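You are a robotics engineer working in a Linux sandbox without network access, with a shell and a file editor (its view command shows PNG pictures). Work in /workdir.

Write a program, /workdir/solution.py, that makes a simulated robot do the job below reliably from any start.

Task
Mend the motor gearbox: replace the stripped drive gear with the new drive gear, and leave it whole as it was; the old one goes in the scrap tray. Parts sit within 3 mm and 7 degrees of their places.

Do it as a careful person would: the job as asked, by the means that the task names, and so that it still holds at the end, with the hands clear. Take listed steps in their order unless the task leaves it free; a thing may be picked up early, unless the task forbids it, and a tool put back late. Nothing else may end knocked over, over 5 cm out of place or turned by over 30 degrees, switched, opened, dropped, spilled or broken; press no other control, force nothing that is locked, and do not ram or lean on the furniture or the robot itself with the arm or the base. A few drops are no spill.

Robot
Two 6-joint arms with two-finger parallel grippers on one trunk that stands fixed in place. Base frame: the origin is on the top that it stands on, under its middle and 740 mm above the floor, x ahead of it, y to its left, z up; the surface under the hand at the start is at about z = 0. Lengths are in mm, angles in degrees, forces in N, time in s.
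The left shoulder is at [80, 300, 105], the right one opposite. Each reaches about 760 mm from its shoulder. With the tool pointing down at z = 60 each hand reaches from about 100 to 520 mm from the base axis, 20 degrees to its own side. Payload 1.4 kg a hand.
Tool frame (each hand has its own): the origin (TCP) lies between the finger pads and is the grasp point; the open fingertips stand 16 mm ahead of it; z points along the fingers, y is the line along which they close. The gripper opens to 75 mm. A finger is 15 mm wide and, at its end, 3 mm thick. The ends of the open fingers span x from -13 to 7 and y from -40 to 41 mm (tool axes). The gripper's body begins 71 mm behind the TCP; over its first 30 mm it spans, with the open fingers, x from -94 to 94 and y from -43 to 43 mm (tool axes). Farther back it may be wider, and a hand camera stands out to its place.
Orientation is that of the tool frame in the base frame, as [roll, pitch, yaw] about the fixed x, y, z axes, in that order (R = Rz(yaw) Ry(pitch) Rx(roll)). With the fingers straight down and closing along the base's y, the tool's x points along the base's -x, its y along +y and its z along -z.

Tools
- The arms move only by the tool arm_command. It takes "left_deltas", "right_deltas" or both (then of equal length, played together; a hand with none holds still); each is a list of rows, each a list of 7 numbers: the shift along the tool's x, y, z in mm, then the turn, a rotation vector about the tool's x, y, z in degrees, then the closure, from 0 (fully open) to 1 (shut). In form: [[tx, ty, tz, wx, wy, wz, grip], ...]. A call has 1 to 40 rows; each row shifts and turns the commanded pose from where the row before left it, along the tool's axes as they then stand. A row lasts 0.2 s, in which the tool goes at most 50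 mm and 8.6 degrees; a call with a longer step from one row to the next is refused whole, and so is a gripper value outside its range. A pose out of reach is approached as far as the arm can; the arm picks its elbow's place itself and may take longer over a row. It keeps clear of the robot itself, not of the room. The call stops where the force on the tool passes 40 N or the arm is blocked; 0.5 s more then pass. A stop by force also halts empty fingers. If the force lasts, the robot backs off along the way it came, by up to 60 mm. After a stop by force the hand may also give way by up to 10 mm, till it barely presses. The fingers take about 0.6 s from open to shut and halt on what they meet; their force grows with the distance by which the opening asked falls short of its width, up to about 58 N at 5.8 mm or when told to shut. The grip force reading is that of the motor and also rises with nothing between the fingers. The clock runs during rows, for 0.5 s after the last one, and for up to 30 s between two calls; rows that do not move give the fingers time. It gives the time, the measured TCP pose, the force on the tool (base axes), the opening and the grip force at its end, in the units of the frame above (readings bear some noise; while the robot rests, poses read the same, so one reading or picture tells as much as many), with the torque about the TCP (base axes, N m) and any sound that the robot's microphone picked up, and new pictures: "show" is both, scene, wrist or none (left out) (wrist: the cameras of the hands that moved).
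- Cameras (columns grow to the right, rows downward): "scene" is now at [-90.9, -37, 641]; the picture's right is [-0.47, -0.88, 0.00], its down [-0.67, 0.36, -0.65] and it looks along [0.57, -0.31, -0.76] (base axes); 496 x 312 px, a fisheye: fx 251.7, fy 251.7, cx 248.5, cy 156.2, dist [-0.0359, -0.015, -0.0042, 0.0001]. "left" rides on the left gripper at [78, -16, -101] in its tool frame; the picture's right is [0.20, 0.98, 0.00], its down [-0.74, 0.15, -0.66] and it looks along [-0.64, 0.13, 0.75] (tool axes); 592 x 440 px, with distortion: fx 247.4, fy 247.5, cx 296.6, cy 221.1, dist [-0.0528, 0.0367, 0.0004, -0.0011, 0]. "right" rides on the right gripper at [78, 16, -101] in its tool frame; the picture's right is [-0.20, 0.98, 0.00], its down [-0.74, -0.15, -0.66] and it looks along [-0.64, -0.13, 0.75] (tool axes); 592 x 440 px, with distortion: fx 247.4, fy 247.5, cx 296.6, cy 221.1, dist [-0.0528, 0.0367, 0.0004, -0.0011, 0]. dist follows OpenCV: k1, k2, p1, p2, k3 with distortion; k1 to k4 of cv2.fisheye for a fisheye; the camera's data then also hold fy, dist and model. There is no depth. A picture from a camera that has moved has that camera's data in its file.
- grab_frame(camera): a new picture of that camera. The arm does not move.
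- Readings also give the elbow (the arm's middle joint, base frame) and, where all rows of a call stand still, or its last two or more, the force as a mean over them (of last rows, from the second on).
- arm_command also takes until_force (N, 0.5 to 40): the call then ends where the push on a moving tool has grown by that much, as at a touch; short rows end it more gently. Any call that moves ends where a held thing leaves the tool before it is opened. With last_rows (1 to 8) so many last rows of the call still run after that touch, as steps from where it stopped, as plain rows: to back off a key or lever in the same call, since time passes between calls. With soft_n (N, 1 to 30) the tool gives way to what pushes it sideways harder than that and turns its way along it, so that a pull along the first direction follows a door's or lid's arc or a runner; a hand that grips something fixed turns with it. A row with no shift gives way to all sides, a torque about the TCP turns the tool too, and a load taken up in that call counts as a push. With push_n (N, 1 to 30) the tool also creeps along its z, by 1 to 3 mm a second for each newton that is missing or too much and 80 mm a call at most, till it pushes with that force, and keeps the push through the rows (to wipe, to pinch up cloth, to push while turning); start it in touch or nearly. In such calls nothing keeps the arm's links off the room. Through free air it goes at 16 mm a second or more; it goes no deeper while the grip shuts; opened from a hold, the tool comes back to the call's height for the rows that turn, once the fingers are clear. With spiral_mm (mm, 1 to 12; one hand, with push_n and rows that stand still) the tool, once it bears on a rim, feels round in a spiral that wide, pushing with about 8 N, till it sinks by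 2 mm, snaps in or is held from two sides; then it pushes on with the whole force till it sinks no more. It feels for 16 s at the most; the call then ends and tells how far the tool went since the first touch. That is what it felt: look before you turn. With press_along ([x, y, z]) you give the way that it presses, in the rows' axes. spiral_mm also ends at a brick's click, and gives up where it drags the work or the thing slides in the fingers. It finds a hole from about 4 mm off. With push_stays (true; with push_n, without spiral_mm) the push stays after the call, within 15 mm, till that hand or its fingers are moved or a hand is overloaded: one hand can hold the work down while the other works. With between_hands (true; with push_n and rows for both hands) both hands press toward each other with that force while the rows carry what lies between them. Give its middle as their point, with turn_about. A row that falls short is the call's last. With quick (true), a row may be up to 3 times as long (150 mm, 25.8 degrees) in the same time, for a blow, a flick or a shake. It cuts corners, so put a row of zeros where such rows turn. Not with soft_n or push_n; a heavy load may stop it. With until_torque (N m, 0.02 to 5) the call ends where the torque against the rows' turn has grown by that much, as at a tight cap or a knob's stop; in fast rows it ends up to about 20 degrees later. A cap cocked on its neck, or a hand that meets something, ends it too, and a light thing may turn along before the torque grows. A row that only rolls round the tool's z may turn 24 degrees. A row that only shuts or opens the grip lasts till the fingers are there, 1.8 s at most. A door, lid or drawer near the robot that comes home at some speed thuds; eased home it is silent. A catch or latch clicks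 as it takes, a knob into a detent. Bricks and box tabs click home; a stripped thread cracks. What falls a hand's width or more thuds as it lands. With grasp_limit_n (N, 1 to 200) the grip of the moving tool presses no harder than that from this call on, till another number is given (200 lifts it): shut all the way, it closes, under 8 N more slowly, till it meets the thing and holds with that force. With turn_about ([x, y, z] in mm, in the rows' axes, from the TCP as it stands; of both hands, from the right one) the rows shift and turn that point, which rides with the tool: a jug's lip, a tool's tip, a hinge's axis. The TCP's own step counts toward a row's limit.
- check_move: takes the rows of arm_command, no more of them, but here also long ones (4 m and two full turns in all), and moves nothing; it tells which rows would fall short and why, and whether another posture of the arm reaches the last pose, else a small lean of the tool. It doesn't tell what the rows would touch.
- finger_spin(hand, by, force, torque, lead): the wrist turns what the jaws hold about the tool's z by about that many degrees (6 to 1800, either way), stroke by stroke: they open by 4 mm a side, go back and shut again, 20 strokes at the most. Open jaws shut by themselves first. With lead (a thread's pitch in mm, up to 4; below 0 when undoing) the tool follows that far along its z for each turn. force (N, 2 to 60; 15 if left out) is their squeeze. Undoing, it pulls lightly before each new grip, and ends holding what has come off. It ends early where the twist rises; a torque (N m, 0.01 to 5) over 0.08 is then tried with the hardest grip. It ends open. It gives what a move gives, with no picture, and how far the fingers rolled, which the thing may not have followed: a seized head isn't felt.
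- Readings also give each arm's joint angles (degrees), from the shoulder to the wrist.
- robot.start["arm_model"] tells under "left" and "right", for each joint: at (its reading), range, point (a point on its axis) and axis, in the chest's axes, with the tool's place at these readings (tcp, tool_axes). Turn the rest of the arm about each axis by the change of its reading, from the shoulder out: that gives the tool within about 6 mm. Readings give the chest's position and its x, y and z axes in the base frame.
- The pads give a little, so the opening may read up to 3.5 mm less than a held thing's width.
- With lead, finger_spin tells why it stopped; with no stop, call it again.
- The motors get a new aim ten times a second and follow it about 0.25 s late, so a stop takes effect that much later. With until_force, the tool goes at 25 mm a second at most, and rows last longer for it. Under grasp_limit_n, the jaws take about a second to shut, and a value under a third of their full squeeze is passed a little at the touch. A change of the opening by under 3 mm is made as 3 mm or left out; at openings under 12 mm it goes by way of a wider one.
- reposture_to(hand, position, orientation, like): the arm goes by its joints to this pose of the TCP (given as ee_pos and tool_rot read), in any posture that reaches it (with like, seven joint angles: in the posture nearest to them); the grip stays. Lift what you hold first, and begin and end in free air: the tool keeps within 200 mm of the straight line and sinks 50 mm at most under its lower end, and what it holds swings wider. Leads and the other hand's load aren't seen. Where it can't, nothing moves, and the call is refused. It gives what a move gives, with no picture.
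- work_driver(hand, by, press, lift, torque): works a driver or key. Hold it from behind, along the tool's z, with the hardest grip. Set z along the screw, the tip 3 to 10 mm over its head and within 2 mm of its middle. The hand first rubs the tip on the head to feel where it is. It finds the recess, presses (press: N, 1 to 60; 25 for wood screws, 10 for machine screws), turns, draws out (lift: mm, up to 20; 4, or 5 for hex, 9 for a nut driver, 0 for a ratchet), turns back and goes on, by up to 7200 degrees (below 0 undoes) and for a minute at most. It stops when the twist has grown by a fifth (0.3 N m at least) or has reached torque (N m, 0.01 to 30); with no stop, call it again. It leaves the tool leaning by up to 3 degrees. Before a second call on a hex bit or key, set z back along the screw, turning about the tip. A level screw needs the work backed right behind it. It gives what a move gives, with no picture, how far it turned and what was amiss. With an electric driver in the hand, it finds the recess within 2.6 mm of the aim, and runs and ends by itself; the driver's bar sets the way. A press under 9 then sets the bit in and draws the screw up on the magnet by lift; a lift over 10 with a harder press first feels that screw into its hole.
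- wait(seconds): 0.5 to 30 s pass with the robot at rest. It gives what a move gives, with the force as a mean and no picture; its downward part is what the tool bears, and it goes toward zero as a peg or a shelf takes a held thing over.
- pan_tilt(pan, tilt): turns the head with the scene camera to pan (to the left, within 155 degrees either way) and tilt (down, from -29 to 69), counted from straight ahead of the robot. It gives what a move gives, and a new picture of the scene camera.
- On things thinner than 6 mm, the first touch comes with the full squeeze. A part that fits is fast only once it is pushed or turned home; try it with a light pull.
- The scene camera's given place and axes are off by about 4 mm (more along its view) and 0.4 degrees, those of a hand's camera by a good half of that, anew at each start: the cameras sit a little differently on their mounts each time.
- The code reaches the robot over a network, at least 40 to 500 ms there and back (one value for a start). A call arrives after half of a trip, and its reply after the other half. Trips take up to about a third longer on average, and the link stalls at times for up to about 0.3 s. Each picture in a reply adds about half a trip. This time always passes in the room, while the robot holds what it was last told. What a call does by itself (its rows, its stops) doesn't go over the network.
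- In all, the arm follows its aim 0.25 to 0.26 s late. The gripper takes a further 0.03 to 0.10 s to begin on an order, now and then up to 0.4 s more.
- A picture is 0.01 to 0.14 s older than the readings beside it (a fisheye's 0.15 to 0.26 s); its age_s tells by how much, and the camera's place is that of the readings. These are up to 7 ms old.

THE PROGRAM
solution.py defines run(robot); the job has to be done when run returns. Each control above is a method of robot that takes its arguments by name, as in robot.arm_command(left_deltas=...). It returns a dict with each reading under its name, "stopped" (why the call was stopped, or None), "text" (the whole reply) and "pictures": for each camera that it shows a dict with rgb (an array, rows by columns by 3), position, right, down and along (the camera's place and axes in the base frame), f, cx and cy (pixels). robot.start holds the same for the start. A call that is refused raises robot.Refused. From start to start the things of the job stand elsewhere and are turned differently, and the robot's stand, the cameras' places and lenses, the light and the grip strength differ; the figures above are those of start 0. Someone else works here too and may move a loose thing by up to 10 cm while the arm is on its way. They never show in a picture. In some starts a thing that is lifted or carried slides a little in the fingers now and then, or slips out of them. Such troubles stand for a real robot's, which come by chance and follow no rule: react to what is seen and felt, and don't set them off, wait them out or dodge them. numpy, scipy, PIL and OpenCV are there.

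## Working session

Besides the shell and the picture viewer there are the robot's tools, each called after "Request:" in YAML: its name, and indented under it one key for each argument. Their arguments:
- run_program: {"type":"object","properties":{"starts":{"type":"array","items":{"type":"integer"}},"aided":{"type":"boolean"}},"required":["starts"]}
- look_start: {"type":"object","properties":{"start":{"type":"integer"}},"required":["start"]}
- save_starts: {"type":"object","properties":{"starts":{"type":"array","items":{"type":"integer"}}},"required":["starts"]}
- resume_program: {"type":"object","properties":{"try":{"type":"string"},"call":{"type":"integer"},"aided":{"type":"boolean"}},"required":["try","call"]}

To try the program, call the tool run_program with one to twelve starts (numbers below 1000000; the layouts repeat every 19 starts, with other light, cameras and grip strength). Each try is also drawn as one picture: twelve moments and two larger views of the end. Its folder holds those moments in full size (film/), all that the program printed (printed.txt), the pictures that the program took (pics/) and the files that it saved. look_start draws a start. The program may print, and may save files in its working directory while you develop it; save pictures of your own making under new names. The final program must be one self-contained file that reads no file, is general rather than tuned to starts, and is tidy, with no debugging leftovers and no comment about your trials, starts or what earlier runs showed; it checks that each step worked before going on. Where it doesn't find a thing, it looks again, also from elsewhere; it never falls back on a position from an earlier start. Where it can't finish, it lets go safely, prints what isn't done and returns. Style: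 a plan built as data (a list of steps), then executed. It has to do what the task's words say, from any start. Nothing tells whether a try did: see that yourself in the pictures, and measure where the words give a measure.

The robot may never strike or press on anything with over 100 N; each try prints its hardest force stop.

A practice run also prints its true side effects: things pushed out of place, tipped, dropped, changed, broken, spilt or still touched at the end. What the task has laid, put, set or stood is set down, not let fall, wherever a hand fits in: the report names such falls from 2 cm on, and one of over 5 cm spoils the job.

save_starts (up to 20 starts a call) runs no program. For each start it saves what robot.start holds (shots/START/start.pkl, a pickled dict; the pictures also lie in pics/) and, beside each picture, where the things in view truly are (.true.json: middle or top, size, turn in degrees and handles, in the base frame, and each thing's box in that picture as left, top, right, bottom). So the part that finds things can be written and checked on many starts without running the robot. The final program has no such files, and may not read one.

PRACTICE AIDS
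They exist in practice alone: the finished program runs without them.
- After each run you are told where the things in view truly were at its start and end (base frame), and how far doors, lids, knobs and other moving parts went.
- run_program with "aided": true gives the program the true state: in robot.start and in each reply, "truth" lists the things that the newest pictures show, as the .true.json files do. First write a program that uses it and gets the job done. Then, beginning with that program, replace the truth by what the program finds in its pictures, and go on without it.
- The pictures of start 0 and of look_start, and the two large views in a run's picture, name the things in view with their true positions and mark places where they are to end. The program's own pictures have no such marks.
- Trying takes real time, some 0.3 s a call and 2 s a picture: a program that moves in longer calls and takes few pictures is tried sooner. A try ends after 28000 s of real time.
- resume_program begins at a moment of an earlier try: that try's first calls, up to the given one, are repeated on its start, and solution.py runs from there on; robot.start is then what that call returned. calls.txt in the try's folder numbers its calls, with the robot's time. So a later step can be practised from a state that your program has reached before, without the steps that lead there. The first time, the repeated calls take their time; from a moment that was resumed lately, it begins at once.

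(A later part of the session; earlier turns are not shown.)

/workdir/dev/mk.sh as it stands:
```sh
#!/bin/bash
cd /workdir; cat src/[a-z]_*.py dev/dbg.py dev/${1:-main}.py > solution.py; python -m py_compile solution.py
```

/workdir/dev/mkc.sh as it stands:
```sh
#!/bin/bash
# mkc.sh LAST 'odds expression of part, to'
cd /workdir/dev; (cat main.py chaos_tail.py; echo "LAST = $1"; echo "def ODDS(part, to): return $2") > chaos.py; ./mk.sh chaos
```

```bash
cd /workdir; grep -o "^[0-9]* \|[^|]*|[^|]*<room[^|]*|[^|]*" /tmp/pl_[ab].txt | cut -d: -f2 | tr '\n' ' ' | sed 's/ \([0-9]*\)   /\n\1: /g'
```

```text
0   space L350/0/p80>L307/-30/p80 z148 | <room -3 ends -3 29> | old g L346/0/p64>L548/0/p64 z137  1  2 
3: space L326/0/p80>L313/-30/p80 z192 | <room -2 ends -2 29> | old g L322/0/p64>L562/0/p64 z181  4  5  6 
7: space L223/0/p80>L255/50/p80 z147 | <room -1 ends -1 29> | old g L219/15/p64>L562/0/p64 z206  8  9 
10: space L330/0/p80>L372/-50/p80 z148 | <room -2 ends -2 29> | old g L328/0/p72>L516/0/p72 z137  11  12  13  14  15  16  17  18  
```

```bash
cd /workdir; dev/mkc.sh 25 "0.55 if to in ('case', 'tray') else 0.5 if part == 'spacer' else 0"
```

```text
(no output)
```

Request:
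run_program:
  starts: [48,49,50,51,52,53,54,55,56,57]
  aided: true

```text
start 48: the program ran to its end; ended at 1131 s after 245 calls; force stops 0; side effects: none; picture: runs/021_start48/film.png
truly, at the start (base frame, mm): drill gear case middle [360.0, 145.0, 51.0], turned -89.0 degrees; drive gear middle [335.0, -1.0, 22.0], turned -99.0 degrees; armature middle [360.0, 132.0, 125.0], turned -89.0 degrees; field coil middle [360.0, 132.0, 136.0], turned -89.0 degrees; gear cover middle [360.0, 145.0, 86.0], turned -89.0 degrees; scrap top [265.0, -177.0, 4.0], turned -56.0 degrees; gearbox leaflet middle [560.0, 175.0, 133.0], turned -90.0 degrees; strip-down board middle [294.0, 444.0, 33.0], turned -108.0 degrees; scrap tray middle [265.0, -177.0, 14.0], turned -56.0 degrees; spares board middle [340.0, -2.0, 13.0], turned -99.0 degrees
truly, at the end (base frame, mm): drill gear case middle [360.0, 145.0, 51.0], turned -89.0 degrees; drive gear middle [360.0, 158.0, 73.0], turned 46.0 degrees; hammer ratchet middle [360.0, 158.0, 83.0], turned 132.0 degrees; ball bearing middle [359.0, 158.0, 91.0], turned 106.0 degrees; armature middle [350.0, 417.0, 80.0], turned -38.0 degrees; field coil middle [288.0, 474.0, 35.0], turned -23.0 degrees; gear cover middle [281.0, 360.0, 33.0], turned 31.0 degrees; stripped drive gear middle [265.0, -178.0, 9.0], turned -131.0 degrees; scrap top [265.0, -177.0, 4.0], turned -56.0 degrees; strip-down board middle [294.0, 444.0, 33.0], turned -108.0 degrees; scrap tray middle [265.0, -177.0, 14.0], turned -56.0 degrees; spares board middle [340.0, -2.0, 13.0], turned -99.0 degrees
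#46 heard: pop
#76 DROP spacer at [383. 483. 149.]
#77 heard: thud
#77 put left board - the spacer slipped from the fingers
move spacer to board: the spacer slipped from the fingers
#80 find spacer (array([389., 467.,  13.]), 'lean 7', 'yaw 176', None)
#80 move spacer board - the spacer cannot be brought to the board
   FAILED spacer board the spacer cannot be brought to the board [388.0, 463.0, 13.0] 0
#100 DROP new gear at [337.  -6. 140.]
#101 put left case - the new gear slipped from the fingers
move new gear to case: the new gear slipped from the fingers
#104 find new gear (array([326.,   7.,  26.]), 'lean 27', 'yaw 121', None)
#116 feel left 2 
   OK new gear case 26 calls
#131 put left case - the ratchet is not where it was
move ratchet to case: the ratchet is not where it was
#132 find ratchet (array([360., 161.,  83.]), 'lean 8', 'yaw 50', None)
#156 put left case - the bearing is not where it was
move bearing to case: the bearing is not where it was
#157 find bearing (array([360., 161.,  92.]), 'lean 3', 'yaw 172', None)
#168 put left case - the bearing is not where it was
move bearing to case: the bearing is not where it was
#169 find bearing (array([360., 162.,  93.]), 'lean 1', 'yaw -103', None)
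#181 put left case - the bearing is not where it was
move bearing to case: the bearing is not where it was
#182 find bearing (array([360., 161.,  92.]), 'lean 1', 'yaw -144', None)
#195 put left case - the bearing is not where it was
move bearing to case: the bearing is not where it was
#196 find bearing (array([360., 161.,  92.]), 'lean 1', 'yaw 125', None)
#213 put left case - the bearing is not where it was
move bearing to case: the bearing is not where it was
#214 find bearing (array([360., 162.,  92.]), 'lean 2', 'yaw -95', None)
#229 put left case - the bearing is not where it was
move bearing to case: the bearing is not where it was
#230 find bearing (array([359., 161.,  93.]), 'lean 1', 'yaw 39', None)
#244 put left case - the bearing is not where it was
move bearing to case: the bearing is not where it was
   FAILED bearing case the bearing is not where it was [359.0, 158.0, 91.0] 0
calls 245 time 1131.0 cpu 521

start 49: the program ran to its end; ended at 1861 s after 377 calls; force stops 0; side effects: none; picture: runs/021_start49/film.png
truly, at the start (base frame, mm): drill gear case middle [398.0, 135.0, 51.0], turned -113.0 degrees; drive gear middle [375.0, -62.0, 22.0], turned -89.0 degrees; armature middle [393.0, 123.0, 125.0], turned -113.0 degrees; field coil middle [393.0, 123.0, 136.0], turned -113.0 degrees; gear cover middle [398.0, 135.0, 86.0], turned -113.0 degrees; scrap top [292.0, -204.0, 4.0], turned -92.0 degrees; scrap tray middle [292.0, -204.0, 14.0], turned -92.0 degrees; strip-down board middle [265.0, 378.0, 33.0], turned -91.0 degrees; gearbox leaflet middle [592.0, 182.0, 133.0], turned -88.0 degrees; spares board middle [380.0, -62.0, 13.0], turned -89.0 degrees
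truly, at the end (base frame, mm): drill gear case middle [398.0, 135.0, 51.0], turned -113.0 degrees; drive gear middle [433.0, 48.0, 15.0], turned 171.0 degrees; armature middle [393.0, 123.0, 125.0], turned 79.0 degrees; field coil middle [393.0, 123.0, 136.0], turned -34.0 degrees; gear cover middle [398.0, 135.0, 86.0], turned -114.0 degrees; scrap top [292.0, -204.0, 4.0], turned -92.0 degrees; strip-down board middle [264.0, 378.0, 33.0], turned -91.0 degrees; scrap tray middle [292.0, -204.0, 14.0], turned -92.0 degrees; spares board middle [380.0, -62.0, 13.0], turned -89.0 degrees
94 seize left spacer 30 - the spacer is not where it was
move spacer to board: the spacer is not where it was
#97 find spacer (array([302., 259.,  19.]), 'lean 27', 'yaw 179', None)
#101 seize left spacer 30 - the spacer is not where it was
move spacer to board: the spacer is not where it was
#103 find spacer (array([310., 264.,  13.]), 'lean 0', 'yaw 82', None)
   OK spacer board 31 calls
#118 DROP old gear at [ 326. -179.   82.]
#119 heard: thud
#119 put left tray - the old gear slipped from the fingers
move old gear to tray: the old gear slipped from the fingers
#122 find old gear (array([413.,  59.,  20.]), 'lean 0', 'yaw -46', None)
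   OK old gear tray 22 calls
#141 settle left 1.3 new gear - something is in the way of the left hand
move new gear to case: something is in the way of the left hand
#149 DROP new gear at [410.  96. 158.]
#150 put left case - the new gear slipped from the fingers
move new gear to case: the new gear slipped from the fingers
#161 find new gear (array([ 290., -204.,    9.]), 'lean 0', 'yaw 46', None)
   OK new gear case 42 calls
#209 DROP bearing at [383. 201. 155.]
#210 heard: thud
#210 put left case - the bearing slipped from the fingers
move bearing to case: the bearing slipped from the fingers
#213 find bearing (array([365., 228.,   8.]), 'lean 23', 'yaw -90', None)
   OK bearing case 21 calls
#245 heard: snap
#253 DROP armature at [381. 290. 258.]
#254 heard: thud
#254 put left case - the armature slipped from the fingers
move armature to case: the armature slipped from the fingers
#258 find armature (array([400., 294.,  23.]), 'lean 102', 'yaw -156', None)
#270 find armature (array([195., -11.,  17.]), 'lean 90', 'yaw -12', None)
#270 put left (None, array([130., -35.,  17.]), 90)
#294 take left armature - the armature slipped from the fingers
move armature to case: the armature slipped from the fingers
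#297 find armature (array([326., 369.,  79.]), 'lean 0', 'yaw -91', 'rest')
   OK armature case 77 calls
#331 DROP coil at [416. 240. 283.]
#332 heard: thud
#332 put left case - the coil slipped from the fingers
move coil to case: the coil slipped from the fingers
#336 find coil (array([427., 247.,  30.]), 'lean 4', 'yaw -172', None)
   OK coil case 24 calls
#351 survey old gear - the old gear is not where it was
confirm old gear to tray: the old gear is not where it was
#376 find old gear - the old gear was not found
   FAILED old gear tray the old gear was not found [403.0, 147.0, 73.0] 0
calls 377 time 1860.6 cpu 968

start 50: the program ran to its end; ended at 1341 s after 254 calls; force stops 0; side effects: none; picture: runs/021_start50/film.png
truly, at the start (base frame, mm): drill gear case middle [354.0, 109.0, 51.0], turned -131.0 degrees; drive gear middle [337.0, -58.0, 22.0], turned -88.0 degrees; armature middle [345.0, 99.0, 125.0], turned -131.0 degrees; field coil middle [345.0, 99.0, 136.0], turned -131.0 degrees; gear cover middle [354.0, 109.0, 86.0], turned -131.0 degrees; scrap top [354.0, -200.0, 4.0], turned -64.0 degrees; scrap tray middle [354.0, -200.0, 14.0], turned -64.0 degrees; strip-down board middle [267.0, 411.0, 33.0], turned -75.0 degrees; gearbox leaflet middle [596.0, 192.0, 133.0], turned -87.0 degrees; spares board middle [342.0, -58.0, 13.0], turned -88.0 degrees
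truly, at the end (base frame, mm): drill gear case middle [354.0, 109.0, 51.0], turned -131.0 degrees; drive gear middle [362.0, 119.0, 73.0], turned -131.0 degrees; hammer ratchet middle [363.0, 119.0, 83.0], turned 177.0 degrees; ball bearing middle [362.0, 119.0, 91.0], turned -62.0 degrees; armature middle [328.0, 420.0, 80.0], turned -72.0 degrees; field coil middle [255.0, 508.0, 35.0], turned -50.0 degrees; gear cover middle [328.0, 341.0, 33.0], turned -40.0 degrees; stripped drive gear middle [352.0, -200.0, 9.0], turned -166.0 degrees; scrap top [354.0, -200.0, 4.0], turned -64.0 degrees; strip-down board middle [267.0, 411.0, 33.0], turned -75.0 degrees; scrap tray middle [354.0, -200.0, 14.0], turned -64.0 degrees; spares board middle [342.0, -57.0, 13.0], turned -88.0 degrees
#46 heard: pop
#76 DROP spacer at [361. 433. 192.]
#77 heard: thud
#77 put left board - the spacer slipped from the fingers
move spacer to board: the spacer slipped from the fingers
#89 find spacer (array([344., 566.,  18.]), 'lean 96', 'yaw 14', None)
#89 move spacer board - the spacer cannot be brought to the board
   FAILED spacer board the spacer cannot be brought to the board [356.0, 416.0, 13.0] 180
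#120 DROP ratchet at [354. 189. 158.]
#121 put left case - the ratchet slipped from the fingers
move ratchet to case: the ratchet slipped from the fingers
#124 find ratchet (array([370., 181.,  19.]), 'lean 180', 'yaw 110', None)
#147 put right (None, array([202.,   0.,   0.]), 0)
#149 find ratchet (array([203.,   2.,   4.]), 'lean 0', 'yaw -78', None)
#149 hand_over left 
   OK ratchet case 46 calls
#167 DROP bearing at [375. 170. 167.]
#168 heard: thud
#168 put left case - the bearing slipped from the fingers
move bearing to case: the bearing slipped from the fingers
#171 find bearing (array([395., 211.,   4.]), 'lean 0', 'yaw -8', None)
#187 put left case - the bearing is not where it was
move bearing to case: the bearing is not where it was
#188 find bearing (array([362., 119.,  92.]), 'lean 1', 'yaw 111', None)
#201 put left case - the bearing is not where it was
move bearing to case: the bearing is not where it was
#202 find bearing (array([363., 120.,  92.]), 'lean 3', 'yaw 143', None)
#216 put left case - the bearing is not where it was
move bearing to case: the bearing is not where it was
#217 find bearing (array([363., 119.,  92.]), 'lean 3', 'yaw 144', None)
#228 put left case - the bearing is not where it was
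move bearing to case: the bearing is not where it was
#229 find bearing (array([363., 119.,  92.]), 'lean 2', 'yaw 148', None)
#240 put left case - the bearing is not where it was
move bearing to case: the bearing is not where it was
#241 find bearing (array([363., 120.,  92.]), 'lean 3', 'yaw -147', None)
#253 put left case - the bearing is not where it was
move bearing to case: the bearing is not where it was
   FAILED bearing case the bearing is not where it was [362.0, 119.0, 91.0] 180
calls 254 time 1340.6 cpu 684

start 51: the program ran to its end; ended at 1322 s after 280 calls; force stops 0; side effects: none; picture: runs/021_start51/film.png
truly, at the start (base frame, mm): drill gear case middle [360.0, 108.0, 51.0], turned -107.0 degrees; drive gear middle [353.0, -47.0, 22.0], turned -99.0 degrees; armature middle [356.0, 95.0, 125.0], turned -107.0 degrees; field coil middle [356.0, 95.0, 136.0], turned -107.0 degrees; gear cover middle [360.0, 108.0, 86.0], turned -107.0 degrees; scrap top [409.0, -194.0, 4.0], turned -115.0 degrees; scrap tray middle [409.0, -194.0, 14.0], turned -115.0 degrees; strip-down board middle [299.0, 380.0, 33.0], turned -114.0 degrees; gearbox leaflet middle [577.0, 210.0, 133.0], turned -89.0 degrees; spares board middle [358.0, -47.0, 13.0], turned -99.0 degrees
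truly, at the end (base frame, mm): drill gear case middle [360.0, 108.0, 51.0], turned -107.0 degrees; drive gear middle [364.0, 120.0, 73.0], turned -74.0 degrees; hammer ratchet middle [364.0, 120.0, 83.0], turned 7.0 degrees; ball bearing middle [364.0, 120.0, 91.0], turned 42.0 degrees; armature middle [352.0, 348.0, 80.0], turned -62.0 degrees; field coil middle [303.0, 455.0, 35.0], turned -42.0 degrees; gear cover middle [277.0, 298.0, 33.0], turned 30.0 degrees; stripped drive gear middle [408.0, -195.0, 9.0], turned -143.0 degrees; scrap top [409.0, -194.0, 4.0], turned -115.0 degrees; strip-down board middle [299.0, 381.0, 33.0], turned -114.0 degrees; scrap tray middle [409.0, -194.0, 14.0], turned -115.0 degrees; spares board middle [358.0, -48.0, 13.0], turned -98.0 degrees
#51 heard: pop
#107 DROP new gear at [369.   9. 164.]
#108 heard: thud
#108 put left case - the new gear slipped from the fingers
move new gear to case: the new gear slipped from the fingers
#112 find new gear (array([373.,   2.,  12.]), 'lean 21', 'yaw 81', None)
   OK new gear case 28 calls
#135 DROP spacer at [357. 244. 183.]
#136 heard: thud
#136 put left case - the spacer slipped from the fingers
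move spacer to case: the spacer slipped from the fingers
#139 find spacer (array([338., 262.,  13.]), 'lean 17', 'yaw 141', None)
#139 move spacer case - the spacer cannot be brought to the case
   FAILED spacer case the spacer cannot be brought to the case [336.0, 262.0, 13.0] 180
#145 DROP ratchet at [392. 390. 175.]
#146 heard: thud
#146 put left case - the ratchet slipped from the fingers
move ratchet to case: the ratchet slipped from the fingers
#149 find ratchet (array([391., 403.,  13.]), 'lean 0', 'yaw -4', None)
#162 put left case - the ratchet is not where it was
move ratchet to case: the ratchet is not where it was
#163 find ratchet (array([366., 121.,  84.]), 'lean 4', 'yaw 89', None)
   OK ratchet case 35 calls
#193 put left case - the bearing is not where it was
move bearing to case: the bearing is not where it was
#194 find bearing (array([366., 121.,  91.]), 'lean 2', 'yaw 154', None)
#207 put left case - the bearing is not where it was
move bearing to case: the bearing is not where it was
#208 find bearing (array([366., 121.,  91.]), 'lean 1', 'yaw -120', None)
#218 put left case - the bearing is not where it was
move bearing to case: the bearing is not where it was
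#219 find bearing (array([366., 121.,  91.]), 'lean 1', 'yaw 165', None)
#231 put left case - the bearing is not where it was
move bearing to case: the bearing is not where it was
#232 find bearing (array([365., 121.,  92.]), 'lean 1', 'yaw 37', None)
#249 put left case - the bearing is not where it was
move bearing to case: the bearing is not where it was
#250 find bearing (array([366., 121.,  91.]), 'lean 0', 'yaw 101', None)
#266 put left case - the bearing is not where it was
move bearing to case: the bearing is not where it was
#267 find bearing (array([366., 121.,  92.]), 'lean 1', 'yaw -55', None)
#279 put left case - the bearing is not where it was
move bearing to case: the bearing is not where it was
   FAILED bearing case the bearing is not where it was [364.0, 120.0, 91.0] 0
calls 280 time 1321.8 cpu 621

start 52: the program ran to its end; ended at 1964 s after 363 calls; force stops 0; side effects: none; picture: runs/021_start52/film.png
truly, at the start (base frame, mm): drill gear case middle [405.0, 115.0, 51.0], turned -59.0 degrees; drive gear middle [367.0, -50.0, 22.0], turned -92.0 degrees; armature middle [412.0, 104.0, 125.0], turned -59.0 degrees; field coil middle [412.0, 104.0, 136.0], turned -59.0 degrees; gear cover middle [405.0, 115.0, 86.0], turned -59.0 degrees; scrap top [414.0, -214.0, 4.0], turned -77.0 degrees; scrap tray middle [414.0, -214.0, 14.0], turned -77.0 degrees; strip-down board middle [277.0, 389.0, 33.0], turned -91.0 degrees; gearbox leaflet middle [613.0, 171.0, 133.0], turned -91.0 degrees; spares board middle [372.0, -50.0, 13.0], turned -92.0 degrees
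truly, at the end (base frame, mm): drill gear case middle [405.0, 115.0, 51.0], turned -59.0 degrees; hammer ratchet middle [365.0, 236.0, 5.0], turned 112.0 degrees; armature middle [533.0, 197.0, 17.0], turned -2.0 degrees; field coil middle [413.0, 103.0, 136.0], turned 17.0 degrees; gear cover middle [405.0, 115.0, 86.0], turned -58.0 degrees; stripped drive gear middle [412.0, -214.0, 9.0], turned -104.0 degrees; scrap top [414.0, -214.0, 4.0], turned -77.0 degrees; strip-down board middle [277.0, 389.0, 33.0], turned -91.0 degrees; scrap tray middle [414.0, -214.0, 14.0], turned -77.0 degrees; spares board middle [371.0, -50.0, 13.0], turned -92.0 degrees
d gear tray 25 calls
#129 DROP new gear at [368. -51. 169.]
#130 put left case - the new gear slipped from the fingers
move new gear to case: the new gear slipped from the fingers
#134 find new gear (array([387., -39.,  20.]), 'lean 19', 'yaw 12', None)
   OK new gear case 25 calls
#166 DROP ratchet at [398. 139. 149.]
#167 put left case - the ratchet slipped from the fingers
move ratchet to case: the ratchet slipped from the fingers
#175 find ratchet (array([364., 237.,   6.]), 'lean 153', 'yaw 160', None)
#179 settle left 1.3 ratchet - something is in the way of the left hand
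move ratchet to case: something is in the way of the left hand
#185 settle left 1.3 ratchet - something is in the way of the left hand
move ratchet to case: something is in the way of the left hand
#191 settle left 1.3 ratchet - something is in the way of the left hand
move ratchet to case: something is in the way of the left hand
#198 settle left 1.3 ratchet - something is in the way of the left hand
move ratchet to case: something is in the way of the left hand
#205 settle left 1.3 ratchet - something is in the way of the left hand
move ratchet to case: something is in the way of the left hand
#212 settle left 1.3 ratchet - something is in the way of the left hand
move ratchet to case: something is in the way of the left hand
   FAILED ratchet case something is in the way of the left hand [366.0, 234.0, 5.0] 180
#245 DROP cover at [383. 189. 192.]
#246 heard: thud
#246 put left case - the cover slipped from the fingers
move cover to case: the cover slipped from the fingers
#250 find cover (array([355., 217.,  27.]), 'lean 9', 'yaw -35', None)
#265 heard: snap
   OK cover case 30 calls
#275 DROP armature at [419. 164. 253.]
#276 heard: thud
#276 put left case - the armature slipped from the fingers
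move armature to case: the armature slipped from the fingers
#312 find armature - the armature was not found
   FAILED armature case the armature was not found [527.0, 195.0, 17.0] 90
#319 DROP coil at [434. 153. 252.]
#320 heard: thud
#320 put left case - the coil slipped from the fingers
move coil to case: the coil slipped from the fingers
#325 find coil (array([487., 202.,  27.]), 'lean 90', 'yaw -4', None)
#328 settle left 1.3 coil - the coil is not where it was
move coil to case: the coil is not where it was
#331 find coil (array([487., 202.,  27.]), 'lean 90', 'yaw -2', None)
#341 put left (None, array([202.,   0.,   0.]), 0)
   OK coil case 46 calls
calls 363 time 1964.3 cpu 1291

start 53: the program ran to its end; ended at 849 s after 205 calls; force stops 0; side effects: none; picture: runs/021_start53/film.png
truly, at the start (base frame, mm): drill gear case middle [252.0, 35.0, 51.0], turned -89.0 degrees; drive gear middle [321.0, -126.0, 22.0], turned -119.0 degrees; armature middle [252.0, 22.0, 125.0], turned -89.0 degrees; field coil middle [252.0, 22.0, 136.0], turned -89.0 degrees; gear cover middle [252.0, 35.0, 86.0], turned -89.0 degrees; scrap top [373.0, -314.0, 4.0], turned -120.0 degrees; scrap tray middle [373.0, -314.0, 14.0], turned -120.0 degrees; strip-down board middle [298.0, 270.0, 33.0], turned -96.0 degrees; spares board middle [326.0, -128.0, 13.0], turned -119.0 degrees; gearbox leaflet middle [583.0, -22.0, 133.0], turned -97.0 degrees
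truly, at the end (base frame, mm): drill gear case middle [252.0, 35.0, 51.0], turned -89.0 degrees; armature middle [252.0, 22.0, 125.0], turned -90.0 degrees; field coil middle [252.0, 21.0, 136.0], turned -90.0 degrees; gear cover middle [252.0, 35.0, 86.0], turned -89.0 degrees; stripped drive gear middle [371.0, -313.0, 9.0], turned -152.0 degrees; scrap top [373.0, -314.0, 4.0], turned -120.0 degrees; scrap tray middle [373.0, -314.0, 14.0], turned -120.0 degrees; strip-down board middle [298.0, 270.0, 33.0], turned -96.0 degrees; spares board middle [325.0, -128.0, 13.0], turned -119.0 degrees
#49 heard: pop
#100 DROP new gear at [317. -99. 160.]
#101 heard: thud
#101 put right case - the new gear slipped from the fingers
move new gear to case: the new gear slipped from the fingers
#104 find new gear (array([ 324., -125.,   18.]), 'lean 3', 'yaw 126', None)
   OK new gear case 20 calls
#170 heard: snap
calls 205 time 848.7 cpu 335

start 54: the program ran to its end; ended at 1285 s after 303 calls; force stops 0; side effects: none; picture: runs/021_start54/film.png
truly, at the start (base frame, mm): drill gear case middle [422.0, 149.0, 51.0], turned -102.0 degrees; drive gear middle [385.0, -41.0, 22.0], turned -112.0 degrees; armature middle [419.0, 136.0, 125.0], turned -102.0 degrees; field coil middle [419.0, 136.0, 136.0], turned -102.0 degrees; gear cover middle [422.0, 149.0, 86.0], turned -102.0 degrees; scrap top [328.0, -190.0, 4.0], turned -102.0 degrees; scrap tray middle [328.0, -190.0, 14.0], turned -102.0 degrees; strip-down board middle [307.0, 430.0, 33.0], turned -104.0 degrees; gearbox leaflet middle [610.0, 125.0, 133.0], turned -90.0 degrees; spares board middle [389.0, -43.0, 13.0], turned -112.0 degrees
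truly, at the end (base frame, mm): drill gear case middle [422.0, 149.0, 51.0], turned -102.0 degrees; armature middle [419.0, 136.0, 125.0], turned 147.0 degrees; field coil middle [419.0, 137.0, 136.0], turned -100.0 degrees; gear cover middle [422.0, 149.0, 86.0], turned -102.0 degrees; stripped drive gear middle [327.0, -186.0, 9.0], turned 137.0 degrees; scrap top [328.0, -190.0, 4.0], turned -102.0 degrees; strip-down board middle [307.0, 430.0, 33.0], turned -104.0 degrees; scrap tray middle [328.0, -190.0, 14.0], turned -102.0 degrees; spares board middle [389.0, -42.0, 13.0], turned -113.0 degrees
#54 heard: pop
#95 DROP old gear at [438.  77. 173.]
#96 put left tray - the old gear slipped from the fingers
move old gear to tray: the old gear slipped from the fingers
#99 find old gear (array([450.,  59.,  17.]), 'lean 27', 'yaw -97', None)
   OK old gear tray 24 calls
#119 DROP new gear at [394. -21. 170.]
#120 heard: thud
#120 put left case - the new gear slipped from the fingers
move new gear to case: the new gear slipped from the fingers
#124 find new gear (array([398., -73.,  23.]), 'lean 23', 'yaw 159', None)
   OK new gear case 24 calls
#158 DROP ratchet at [356. 497. 149.]
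#159 put left case - the ratchet slipped from the fingers
move ratchet to case: the ratchet slipped from the fingers
#162 find ratchet (array([359., 497.,  13.]), 'lean 0', 'yaw 32', None)
   OK ratchet case 20 calls
#182 DROP bearing at [435. 285. 195.]
#183 heard: thud
#183 put left case - the bearing slipped from the fingers
move bearing to case: the bearing slipped from the fingers
#186 find bearing (array([500., 298.,   4.]), 'lean 0', 'yaw 59', None)
   OK bearing case 29 calls
#224 heard: snap
#232 DROP armature at [414. 308. 249.]
#233 heard: thud
#233 put left case - the armature slipped from the fingers
move armature to case: the armature slipped from the fingers
#237 find armature (array([493., 255.,  17.]), 'lean 90', 'yaw -36', None)
#250 find armature (array([192.,  -5.,  17.]), 'lean 90', 'yaw -148', None)
#250 put left (None, array([130., -34.,  17.]), 90)
   OK armature case 57 calls
calls 303 time 1284.6 cpu 540

start 55: the program ran to its end; ended at 1195 s after 258 calls; force stops 0; side effects: none; picture: runs/021_start55/film.png
truly, at the start (base frame, mm): drill gear case middle [364.0, 176.0, 51.0], turned -57.0 degrees; drive gear middle [327.0, 1.0, 22.0], turned -105.0 degrees; armature middle [371.0, 165.0, 125.0], turned -57.0 degrees; field coil middle [371.0, 165.0, 136.0], turned -57.0 degrees; gear cover middle [364.0, 176.0, 86.0], turned -57.0 degrees; scrap top [294.0, -156.0, 4.0], turned -107.0 degrees; gearbox leaflet middle [560.0, 175.0, 133.0], turned -90.0 degrees; scrap tray middle [294.0, -156.0, 14.0], turned -107.0 degrees; strip-down board middle [254.0, 431.0, 33.0], turned -86.0 degrees; spares board middle [332.0, 0.0, 13.0], turned -105.0 degrees
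truly, at the end (base frame, mm): drill gear case middle [364.0, 176.0, 51.0], turned -57.0 degrees; ball bearing middle [324.0, 508.0, 13.0], turned 2.0 degrees; armature middle [371.0, 165.0, 125.0], turned -57.0 degrees; field coil middle [371.0, 166.0, 136.0], turned 79.0 degrees; gear cover middle [364.0, 176.0, 86.0], turned -57.0 degrees; stripped drive gear middle [293.0, -156.0, 9.0], turned -85.0 degrees; scrap top [294.0, -156.0, 4.0], turned -107.0 degrees; strip-down board middle [254.0, 432.0, 33.0], turned -86.0 degrees; scrap tray middle [294.0, -156.0, 14.0], turned -107.0 degrees; spares board middle [332.0, 0.0, 13.0], turned -105.0 degrees
#46 heard: pop
#85 DROP old gear at [362. -37. 180.]
#86 heard: thud
#86 put left tray - the old gear slipped from the fingers
move old gear to tray: the old gear slipped from the fingers
#90 find old gear (array([366., -17.,  29.]), 'lean 4', 'yaw -24', None)
   OK old gear tray 20 calls
#131 DROP ratchet at [263. 421. 181.]
#132 heard: thud
#132 put left case - the ratchet slipped from the fingers
move ratchet to case: the ratchet slipped from the fingers
#135 find ratchet (array([256., 425.,  13.]), 'lean 0', 'yaw 59', None)
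   OK ratchet case 21 calls
#150 DROP bearing at [322. 511. 153.]
#151 heard: thud
#151 put left case - the bearing slipped from the fingers
move bearing to case: the bearing slipped from the fingers
#154 find bearing (array([324., 513.,  15.]), 'lean 42', 'yaw -131', None)
#154 move bearing case - the bearing cannot be brought to the case
   FAILED bearing case the bearing cannot be brought to the case [324.0, 508.0, 13.0] 0
#161 DROP cover at [323. 295. 164.]
#162 heard: thud
#162 put left case - the cover slipped from the fingers
move cover to case: the cover slipped from the fingers
#169 find cover (array([314., 297.,  31.]), 'lean 16', 'yaw 29', None)
#171 settle left 1.3 cover - the cover is not where it was
move cover to case: the cover is not where it was
#178 find cover (array([319., 279.,  28.]), 'lean 90', 'yaw 3', None)
#196 put right (None, array([202.,   0.,   0.]), 0)
#198 find cover (array([201.,  -2.,  24.]), 'lean 0', 'yaw -116', None)
#198 hand_over left 
#214 heard: snap
   OK cover case 62 calls
#235 DROP coil at [244. 546. 221.]
#236 heard: thud
#236 put left case - the coil slipped from the fingers
move coil to case: the coil slipped from the fingers
#240 find coil (array([241., 540.,  35.]), 'lean 0', 'yaw -116', None)
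   OK coil case 23 calls
calls 258 time 1194.6 cpu 648

start 56: the program ran to its end; ended at 1575 s after 330 calls; force stops 0; side effects: none; picture: runs/021_start56/film.png
truly, at the start (base frame, mm): drill gear case middle [254.0, 136.0, 51.0], turned -85.0 degrees; drive gear middle [325.0, -56.0, 22.0], turned -94.0 degrees; armature middle [255.0, 123.0, 125.0], turned -85.0 degrees; field coil middle [255.0, 123.0, 136.0], turned -85.0 degrees; gear cover middle [254.0, 136.0, 86.0], turned -85.0 degrees; scrap top [349.0, -231.0, 4.0], turned -104.0 degrees; scrap tray middle [349.0, -231.0, 14.0], turned -104.0 degrees; strip-down board middle [355.0, 428.0, 33.0], turned -98.0 degrees; spares board middle [330.0, -56.0, 13.0], turned -94.0 degrees; gearbox leaflet middle [613.0, 113.0, 133.0], turned -90.0 degrees
truly, at the end (base frame, mm): drill gear case middle [254.0, 136.0, 51.0], turned -85.0 degrees; armature middle [255.0, 123.0, 125.0], turned -86.0 degrees; field coil middle [254.0, 123.0, 136.0], turned -85.0 degrees; gear cover middle [254.0, 136.0, 86.0], turned -85.0 degrees; stripped drive gear middle [345.0, -231.0, 9.0], turned 172.0 degrees; scrap top [349.0, -231.0, 4.0], turned -104.0 degrees; scrap tray middle [349.0, -231.0, 14.0], turned -104.0 degrees; strip-down board middle [355.0, 428.0, 33.0], turned -98.0 degrees; spares board middle [330.0, -56.0, 13.0], turned -95.0 degrees
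#49 heard: pop
#91 DROP old gear at [ 370. -153.  188.]
#92 heard: thud
#92 put right tray - the old gear slipped from the fingers
move old gear to tray: the old gear slipped from the fingers
#102 find old gear (array([ 367., -154.,    9.]), 'lean 4', 'yaw 6', None)
   OK old gear tray 29 calls
#121 DROP new gear at [324.  -0. 176.]
#122 heard: thud
#122 put left case - the new gear slipped from the fingers
move new gear to case: the new gear slipped from the fingers
#129 find new gear (array([325.,  -9.,  13.]), 'lean 22', 'yaw 83', None)
   OK new gear case 32 calls
#149 DROP spacer at [378. 270. 147.]
#150 heard: thud
#150 put left case - the spacer slipped from the fingers
move spacer to case: the spacer slipped from the fingers
#153 find spacer (array([386., 288.,  13.]), 'lean 0', 'yaw -84', None)
   OK spacer case 19 calls
#165 seize left ratchet 30 - the ratchet is not where it was
move ratchet to case: the ratchet is not where it was
#166 find ratchet (array([329., 360.,  13.]), 'lean 0', 'yaw 36', None)
#171 DROP ratchet at [268. 177. 147.]
#172 put left case - the ratchet slipped from the fingers
move ratchet to case: the ratchet slipped from the fingers
#175 find ratchet (array([316., 270.,   4.]), 'lean 180', 'yaw 47', None)
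#198 put right (None, array([202.,   0.,   0.]), 0)
#200 find ratchet (array([200.,  -1.,   4.]), 'lean 0', 'yaw -143', None)
#200 hand_over left 
   OK ratchet case 51 calls
#219 DROP bearing at [330. 251. 148.]
#220 heard: thud
#220 put left case - the bearing slipped from the fingers
move bearing to case: the bearing slipped from the fingers
#223 find bearing (array([327., 239.,   4.]), 'lean 0', 'yaw 5', None)
   OK bearing case 21 calls
#241 DROP cover at [330. 223. 212.]
#242 heard: thud
#242 put left case - the cover slipped from the fingers
move cover to case: the cover slipped from the fingers
#252 find cover (array([224., 270.,  28.]), 'lean 90', 'yaw -60', None)
#276 put right (None, array([202.,   0.,   0.]), 0)
#278 find cover (array([202.,  -1.,  24.]), 'lean 0', 'yaw -117', None)
#278 hand_over left 
#293 heard: snap
   OK cover case 60 calls
calls 330 time 1575.4 cpu 859

start 57: the program ran to its end; ended at 1161 s after 266 calls; force stops 0; side effects: none; picture: runs/021_start57/film.png
truly, at the start (base frame, mm): drill gear case middle [366.0, 107.0, 51.0], turned -71.0 degrees; drive gear middle [340.0, -53.0, 22.0], turned -100.0 degrees; armature middle [370.0, 95.0, 125.0], turned -71.0 degrees; field coil middle [370.0, 95.0, 136.0], turned -71.0 degrees; gear cover middle [366.0, 107.0, 86.0], turned -71.0 degrees; scrap top [268.0, -213.0, 4.0], turned -56.0 degrees; scrap tray middle [268.0, -213.0, 14.0], turned -56.0 degrees; strip-down board middle [238.0, 415.0, 33.0], turned -88.0 degrees; gearbox leaflet middle [565.0, 123.0, 133.0], turned -90.0 degrees; spares board middle [345.0, -54.0, 13.0], turned -100.0 degrees
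truly, at the end (base frame, mm): drill gear case middle [366.0, 107.0, 51.0], turned -71.0 degrees; armature middle [370.0, 95.0, 125.0], turned -72.0 degrees; field coil middle [370.0, 94.0, 136.0], turned -96.0 degrees; gear cover middle [366.0, 107.0, 86.0], turned -71.0 degrees; stripped drive gear middle [267.0, -213.0, 9.0], turned -108.0 degrees; scrap top [268.0, -213.0, 4.0], turned -56.0 degrees; strip-down board middle [238.0, 415.0, 33.0], turned -88.0 degrees; scrap tray middle [268.0, -213.0, 14.0], turned -56.0 degrees; spares board middle [347.0, -58.0, 13.0], turned -104.0 degrees
#48 heard: pop
#78 DROP spacer at [337. 438. 162.]
#79 heard: thud
#79 put left board - the spacer slipped from the fingers
move spacer to board: the spacer slipped from the fingers
#85 find spacer (array([347., 432.,  26.]), 'lean 22', 'yaw 165', None)
#85 move spacer board - the spacer cannot be brought to the board
   FAILED spacer board the spacer cannot be brought to the board [344.0, 432.0, 29.0] 0
#102 DROP new gear at [370.  36. 162.]
#103 heard: thud
#103 put left case - the new gear slipped from the fingers
move new gear to case: the new gear slipped from the fingers
#107 find new gear (array([377.,  -8.,  11.]), 'lean 18', 'yaw 73', None)
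   OK new gear case 26 calls
#128 DROP ratchet at [281. 318. 145.]
#129 heard: thud
#129 put left case - the ratchet slipped from the fingers
move ratchet to case: the ratchet slipped from the fingers
#132 find ratchet (array([280., 321.,  13.]), 'lean 0', 'yaw 37', None)
   OK ratchet case 21 calls
#148 DROP bearing at [311. 305. 151.]
#149 heard: thud
#149 put left case - the bearing slipped from the fingers
move bearing to case: the bearing slipped from the fingers
#152 find bearing (array([311., 307.,  13.]), 'lean 0', 'yaw 115', None)
#166 put left case - the bearing is not where it was
move bearing to case: the bearing is not where it was
#167 find bearing (array([361., 120.,  91.]), 'lean 1', 'yaw -172', None)
#180 put left case - the bearing is not where it was
move bearing to case: the bearing is not where it was
#181 find bearing (array([362., 121.,  92.]), 'lean 1', 'yaw -83', None)
   OK bearing case 51 calls
#211 heard: snap
#237 DROP coil at [338. 432. 278.]
#238 heard: thud
#238 put left case - the coil slipped from the fingers
move coil to case: the coil slipped from the fingers
#243 find coil (array([280., 646.,  26.]), 'lean 0', 'yaw 60', None)
   OK coil case 30 calls
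calls 266 time 1160.5 cpu 554
```

```bash
cd /workdir; head -20 runs/021_start49/printed.txt | cut -c1-200; grep -A14 "DROP\|#119 " runs/021_start49/notes.txt | cut -c1-330 | head -40; head -24 runs/021_start52/printed.txt | cut -c1-200
```

```text
#48 heard: pop
#68 take left ratchet - the ratchet slipped from the fingers
move ratchet to board: the ratchet slipped from the fingers
#71 find ratchet (array([403., 146.,  90.]), 'lean 0', 'yaw -114', 'case')
#86 DROP spacer at [295. 267. 137.]
#87 heard: thud
#87 put left board - the spacer slipped from the fingers
move spacer to board: the spacer slipped from the fingers
#90 find spacer (array([290., 264.,  17.]), 'lean 33', 'yaw 147', None)
#94 seize left spacer 30 - the spacer is not where it was
move spacer to board: the spacer is not where it was
#97 find spacer (array([302., 259.,  19.]), 'lean 27', 'yaw 179', None)
#101 seize left spacer 30 - the spacer is not where it was
move spacer to board: the spacer is not where it was
#103 find spacer (array([310., 264.,  13.]), 'lean 0', 'yaw 82', None)
   OK spacer board 31 calls
#118 DROP old gear at [ 326. -179.   82.]
#119 heard: thud
#119 put left tray - the old gear slipped from the fingers
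move old gear to tray: the old gear slipped from the fingers
  #119 arm_command 21 {} t 533.6 left [412.8, 24.1, 135.4] F [-2.5, 1.2, -1.6] w 0.0 36.4 stopped in row 8 (left hand): the held thing left the tool; the commanded pose is now the measured one ["left joints allow a turn about the tool's z of: [110.0, -120.0]", 'heard: thud', 'stopped in row 8 (left hand): the held thing left the
!! put left tray the old gear slipped from the fingers
!! move old gear tray the old gear slipped from the fingers
>> regain #119
  #120 arm_command 4 {} t 535.1 left [413.2, 24.6, 135.7] F [-0.5, 0.7, -0.1] w 59.8 0.1  
>> find old gear #120
  #121 grab_frame 0 {'camera': 'left'} t None left None F None w None None  
LOOK 121 left 0.9s case 0.42 new gear 0.62 spares 0.92 tray 0.73 moved [ 0.6 -0.  -0.5  0.1 -0.  -0.2]  
>> add #121
<< add [([412.0, 59.0, 22.0], 7, np.float64(6.3), np.int64(1)), ([574.0, 64.0, 21.0], 90, np.float64(0.0), np.int64(0)), ([390.0, -28.0, 24.0], 50, np.float64(-2.4), np.int64(0)), ([385.0, 72.0, 70.0], 28, np.float64(-3.1), np.int64(0))] 5s
>> park right #121
  #122 arm_command 10 {'show': 'wrist'} t 543.8 left [390.6, 69.6, 133.1] F [-0.1, -0.8, -0.5] w 15.6 0.1  
LOOK 122 left 0.5s case 0.59 new gear 0.66 spares 0.98 tray 0.71 moved [ 0.1 -1.1 -0.1 -0.  -0.2 -0.2]  
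>> add #122
<< add [([412.0, 60.0, 22.0], 6, np.float64(12.1), np.int64(2)), ([574.0, 64.0, 21.0], 90, np.float64(0.0), np.int64(0)), ([524.0, 302.0, 19.0], 42, np.float64(0.0), np.int64(0)), ([582.0, 326.0, 21.0], 90, np.float64(0.0), np.int64(0))] 7s
#51 heard: pop
#85 DROP spacer at [348. 461. 109.]
#86 heard: thud
#86 put left board - the spacer slipped from the fingers
move spacer to board: the spacer slipped from the fingers
#89 find spacer (array([348., 464.,  13.]), 'lean 0', 'yaw -36', None)
   OK spacer board 20 calls
#106 DROP old gear at [415.  95. 178.]
#107 put right tray - the old gear slipped from the fingers
move old gear to tray: the old gear slipped from the fingers
#111 find old gear (array([471.,  34.,   5.]), 'lean 0', 'yaw 1', None)
   OK old gear tray 25 calls
#129 DROP new gear at [368. -51. 169.]
#130 put left case - the new gear slipped from the fingers
move new gear to case: the new gear slipped from the fingers
#134 find new gear (array([387., -39.,  20.]), 'lean 19', 'yaw 12', None)
   OK new gear case 25 calls
#166 DROP ratchet at [398. 139. 149.]
#167 put left case - the ratchet slipped from the fingers
move ratchet to case: the ratchet slipped from the fingers
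#175 find ratchet (array([364., 237.,   6.]), 'lean 153', 'yaw 160', None)
#179 settle left 1.3 ratchet - something is in the way of the left hand
move ratchet to case: something is in the way of the left hand
#185 settle left 1.3 ratchet - something is in the way of the left hand
```

```bash
cd /workdir; awk '/#135 /,/#163 /' runs/021_start49/notes.txt | grep -v "^>> \(park\|add\)" | sed 's/np.float64//g; s/np.int64//g' | cut -c1-250
```

```text
  #135 arm_command 6 {'show': 'wrist'} t 600.6 right [289.9, -204.2, 60.3] F [-0.1, -0.3, -0.1] w 59.8 0.0  
LOOK 135 right 0.7s case 0.70 old gear 0.61 new gear 0.83 spares 0.92 tray 0.72 moved [-0.5  0.2 -0.3  0.   0.1  0. ]  ERR old gear[ 1.2  1.8 -0. ] t0/0.0 tray[ 0.1  0.4 -0. ] t0/0.0
<< put ('tray', array([0., 0., 4.]), 0) 5s
>> move new gear case #135
>> take left new gear #135
>> seize left new gear 30 #135
  #136 arm_command 16 {} t 607.4 right [274.7, -356.3, 245.0] F [-0.9, 0.6, -1.1] w 59.8 0.1  
  #137 arm_command 27 {'show': 'wrist'} t 613.8 left [376.6, -69.9, 63.6] F [2.7, -1.9, 0.4] w 59.8 0.1  
LOOK 137 left 1.2s case 0.83 old gear 0.70 new gear 0.47 spares 0.98 tray 0.79 moved [ 1.3  0.6 -1.6  0.2 -0.   0. ]  ERR new gear[-0.8 -0.4  0. ] t0/0.0 spares[-0.8 -0.1 -0. ] t0/0.0
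>> settle left 3 new gear #137
  #138 arm_command 3 {'show': 'wrist'} t 616.3 left [374.9, -70.7, 68.8] F [1.3, -1.4, -0.2] w 59.8 0.0  
LOOK 138 left 0.5s case 0.80 old gear 0.71 new gear 0.48 spares 0.96 tray 0.81 moved [ 0.7  0.6  0.   0.  -0.   0.1]  ERR new gear[-0.7 -0.5  0. ] t0/0.0 spares[-0.8 -0.2 -0. ] t0/0.0
<< settle [ 1.   1.8 -2.   0.5  0.1  0.1] 1s
>> settle left 1.3 new gear #138
  #139 arm_command 6 {'show': 'wrist'} t 618.8 left [372.4, -71.5, 41.2] F [1.0, -1.8, 0.1] w 59.8 0.1  
LOOK 139 left 0.6s case 1.00 old gear 0.66 new gear 0.37 spares 0.86 tray 0.74 moved [ 0.5  0.3 -0.2 -0.   0.   0. ]  ERR new gear[-0.7 -0.5  0. ] t0/0.0 spares[-0.8 -0.1 -0. ] t0/0.0
  #140 arm_command 1 {'show': 'wrist'} t 620.5 left [374.5, -72.2, 46.9] F [-2.1, 2.5, -0.3] w 59.8 0.1  
LOOK 140 left 0.5s case 1.00 old gear 0.66 new gear 0.44 spares 0.89 tray 0.58 moved [-0.2 -0.6  0.2 -0.  -0.1 -0.1]  ERR new gear[-0.7 -0.5  0. ] t0/0.0 spares[-0.7 -0.1 -0. ] t0/0.0
  #141 arm_command 3 {'show': 'wrist'} t 622.4 left [376.4, -75.0, 45.9] F [-1.1, 1.2, -0.9] w 59.8 0.1  
!! settle left 1.3 new gear something is in the way of the left hand
!! seize left new gear 30 something is in the way of the left hand
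!! take left new gear something is in the way of the left hand
!! move new gear case something is in the way of the left hand
>> regain #141
  #142 arm_command 5 {'show': 'wrist'} t 624.1 left [375.2, -73.9, 72.4] F [-0.8, 1.8, -0.4] w 59.8 0.0  
>> move new gear case #142
>> take left new gear #142
>> seize left new gear 30 #142
  #143 arm_command 10 {'show': 'wrist'} t 628.7 left [375.4, -72.8, 66.3] F [1.7, -1.6, -0.2] w 59.8 0.1  
LOOK 143 left 0.6s old gear 0.70 new gear 0.47 spares 0.97 tray 0.81 moved [ 1.1  0.5 -0.7  0.1 -0.1  0.2]  ERR new gear[-0.9 -0.7  0. ] t0/0.0 spares[-1.  -0.3 -0. ] t0/0.0
>> settle left 3 new gear #143
  #144 arm_command 2 {'show': 'wrist'} t 630.5 left [374.3, -72.1, 67.5] F [1.3, -1.7, -0.6] w 59.8 0.1  
LOOK 144 left 0.3s case 0.66 old gear 0.71 new gear 0.47 spares 0.98 tray 0.81 moved [ 0.3  0.2  0.   0.  -0.  -0. ]  ERR new gear[-0.9 -0.6  0. ] t0/0.0 spares[-1.  -0.3 -0. ] t0/0.0
  #145 arm_command 2 {'show': 'wrist'} t 632.0 left [374.0, -72.2, 69.9] F [-0.7, 0.2, -0.4] w 59.8 0.0  
LOOK 145 left 0.1s old gear 0.66 new gear 0.45 spares 0.96 tray 0.87 moved [ 0.4 -0.   0.3 -0.  -0.1  0. ]  ERR new gear[-0.9 -0.6  0. ] t0/0.0 spares[-1.  -0.3 -0. ] t0/0.0
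<< settle [-0.1  0.9 -0.7  0.1  0.1  0.1] 1s
>> settle left 1.3 new gear #145
  #146 arm_command 6 {'show': 'wrist'} t 634.1 left [374.0, -73.2, 39.2] F [-1.1, 1.4, -0.5] w 59.8 0.1  
LOOK 146 left 0.4s old gear 0.81 new gear 0.44 spares 0.90 tray 0.94 moved [ 0.2  0.   0.  -0.1  0.1  0.1]  ERR new gear[-0.9 -0.6  0. ] t0/0.0 spares[-1.  -0.3 -0. ] t0/0.0
  #147 arm_command 1 {'show': 'wrist'} t 635.5 left [374.3, -73.0, 39.9] F [-0.2, 0.9, -0.7] w 59.8 0.0  
LOOK 147 left 0.2s old gear 0.73 new gear 0.44 spares 0.91 tray 0.92 moved [-0.2 -0.3 -0.1  0.  -0.1 -0.1]  ERR new gear[-0.9 -0.6  0. ] t0/0.0 spares[-1.  -0.3 -0. ] t0/0.0
<< settle [-0.6  0.1 -0.8  0.   0.1 -0. ] 1s
  #148 arm_command 4 {'show': 'wrist'} t 637.8 left [375.5, -74.0, 42.7] F [0.0, -1.0, 0.8] w 41.7 52.5  
  #149 arm_command 6 {'show': 'wrist'} t 639.7 left [376.3, -75.0, 76.7] F [-1.4, 0.9, -1.2] w 41.7 52.5  
LOOK 149 left 1.2s old gear 0.74 new gear 0.45 spares 0.97 tray 0.90 moved [ 0.2 -0.1  0.1 -0.  -0.1 -0. ] held [ 0.1  0.2  0.3 -0.   0.1  0. ] ERR new gear[-0.7  0.   0.4] t1/0.6 spares[-1.  -0.3 -0. ] t0/0.0
>> put left case #149
  #150 arm_command 16 {} t 645.8 left [407.4, 130.2, 151.8] F [2.0, -0.8, 1.9] w 75.0 0.0  
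!! put left case the new gear slipped from the fingers
!! move new gear case the new gear slipped from the fingers
>> regain #150
  #151 arm_command 4 {} t 647.2 left [406.8, 129.9, 150.6] F [1.5, -0.8, -1.0] w 60.0 0.1  
>> find new gear #151
  #152 grab_frame 0 {'camera': 'left'} t None left None F None w None None  
LOOK 152 left 0.3s case 0.60 spares 0.85 moved [ 0.4  0.7  0.2 -0.  -0.   0. ]  
<< add [([429.0, 69.0, 23.0], 104, (0.4), (1)), ([512.0, 34.0, 21.0], 90, (0.0), (0)), ([522.0, 102.0, 21.0], 90, (0.0), (0)), ([409.0, 112.0, 87.0], 105, (-1.0), (0))] 6s
  #153 arm_command 18 {'show': 'wrist'} t 658.4 left [352.0, 158.3, 129.0] F [0.4, -0.3, 0.3] w 15.6 0.1  
LOOK 153 left 0.8s case 0.72 bearing 0.79 board 0.98 spares 0.97 moved [-0.4 -0.6  0.5 -0.  -0.  -0.2]  
<< add [([385.0, -89.0, 27.0], 34, (0.5), (0)), ([512.0, 34.0, 21.0], 90, (0.0), (0)), ([522.0, 102.0, 21.0], 90, (0.0), (0)), ([380.0, 372.0, 21.0], 90, (0.0), (0))] 7s
  #154 arm_command 19 {} t 671.4 left [205.9, 462.8, 250.8] F [0.8, 0.6, -0.2] w 15.6 0.0  
  #155 pan_tilt 0 {'pan': 7.126738390843847, 'tilt': 56.83103043046299} t 672.5 left [205.9, 462.8, 250.8] F [0.4, 1.0, 0.6] w 15.6 0.1  
  #156 grab_frame 0 {'camera': 'scene'} t None left None F None w None None  
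LOOK 156 head 0.4s case 0.71 cover 0.98 coil 0.66 armature 0.68 bearing 0.50 ratchet 0.73 old gear 0.72 board 0.69 rest 0.92 spares 0.71 tray 0.69 moved [ 0.6  0.2  0.4  0.   0.  -0. ]  
<< add [([284.0, -202.0, 21.0], 41, (0.9), (0)), ([231.0, 417.0, 30.0], 97, (0.8), (0)), ([522.0, 102.0, 21.0], 90, (0.0), (0)), ([292.0, -206.0, 9.0], 0, (0.0), (0))] 6s
  #157 arm_command 18 {'show': 'wrist'} t 683.5 left [432.0, 230.5, 130.3] F [-1.6, 0.8, 0.3] w 15.6 0.0  
LOOK 157 left 0.4s case 0.63 board 0.85 moved [ 0.6  0.8 -0.   0.1 -0.1  0.1]  
<< add [([282.0, -201.0, 19.0], 38, (4.5), (0)), ([231.0, 416.0, 30.0], 99, (0.8), (0)), ([522.0, 102.0, 21.0], 90, (0.0), (0)), ([390.0, 114.0, 20.0], 0, (0.0), (0))] 10s
  #158 arm_command 17 {} t 697.9 left [208.4, 462.8, 248.6] F [0.8, 0.4, 0.2] w 15.6 0.0  
  #159 arm_command 14 {'show': 'wrist'} t 701.4 right [261.8, -207.8, 131.0] F [0.6, 0.0, 0.4] w 14.8 0.1  
LOOK 159 right 1.2s case 0.66 old gear 0.60 board 0.62 spares 0.99 tray 0.72 moved [ 0.8 -0.5  0.6  0.  -0.2  0. ]  
<< add [([432.0, 47.0, 14.0], 31, (5.5), (3)), ([290.0, -204.0, 9.0], 5, (1.9), (0)), ([231.0, 416.0, 30.0], 100, (0.4), (0)), ([522.0, 102.0, 21.0], 90, (0.0), (0))] 10s
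  #160 arm_command 14 {'show': 'wrist'} t 716.4 right [275.3, -223.4, 128.4] F [-0.4, -0.2, 0.2] w 14.8 0.1  
LOOK 160 right 0.8s old gear 0.47 tray 0.61 moved [ 0.4 -0.9 -0.  -0.2 -0.1 -0.1]  
<< add [([432.0, 47.0, 15.0], 31, (4.3), (3)), ([290.0, -204.0, 9.0], 4, (3.4), (0)), ([231.0, 416.0, 29.0], 101, (0.5), (0)), ([522.0, 102.0, 21.0], 90, (0.0), (0))] 10s
  #161 arm_command 22 {'show': 'wrist'} t 732.5 right [263.0, -189.2, 132.9] F [-0.2, 0.1, -0.3] w 14.8 0.0  
LOOK 161 right 0.4s old gear 0.59 spares 0.99 tray 0.90 moved [-0.1  0.4 -0.1  0.1  0.   0.1]  
<< add [([290.0, -204.0, 8.0], 4, (7.8), (3)), ([432.0, 47.0, 15.0], 31, (4.2), (3)), ([231.0, 416.0, 29.0], 101, (0.3), (0)), ([522.0, 102.0, 21.0], 90, (0.0), (0))] 11s
LOOK 161 right 0.3s old gear 0.59 new gear 0.60 spares 0.99 tray 0.91 moved [-0.1 -0.1  0.   0.  -0.   0. ]  ERR new gear[-142.7 -251.8   -6. ] t149/0.0
<< find (array([ 290., -204.,    9.]), 'lean 0', 'yaw 46', None) 66s
>> move new gear case #161
>> take right new gear #161
>> seize right new gear 30 #161
  #162 arm_command 18 {'show': 'wrist'} t 764.2 right [285.6, -203.8, 56.8] F [-0.3, -0.5, 0.1] w 51.9 0.1  
LOOK 162 right 0.9s case 0.78 old gear 0.51 new gear 0.58 spares 0.97 tray 0.84 moved [ 0.   0.1  0.4  0.  -0.1 -0. ]  ERR new gear[-142.1 -251.9   -6. ] t149/0.0
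>> settle right 3 new gear #162
<< settle [-2.3 -0.4 -1.4 -0.1  0.6 -0.4] 0s
>> settle right 1.3 new gear #162
  #163 arm_command 6 {'show': 'wrist'} t 767.1 right [288.0, -202.7, 27.5] F [-0.3, -0.5, 0.4] w 51.9 0.1  
```

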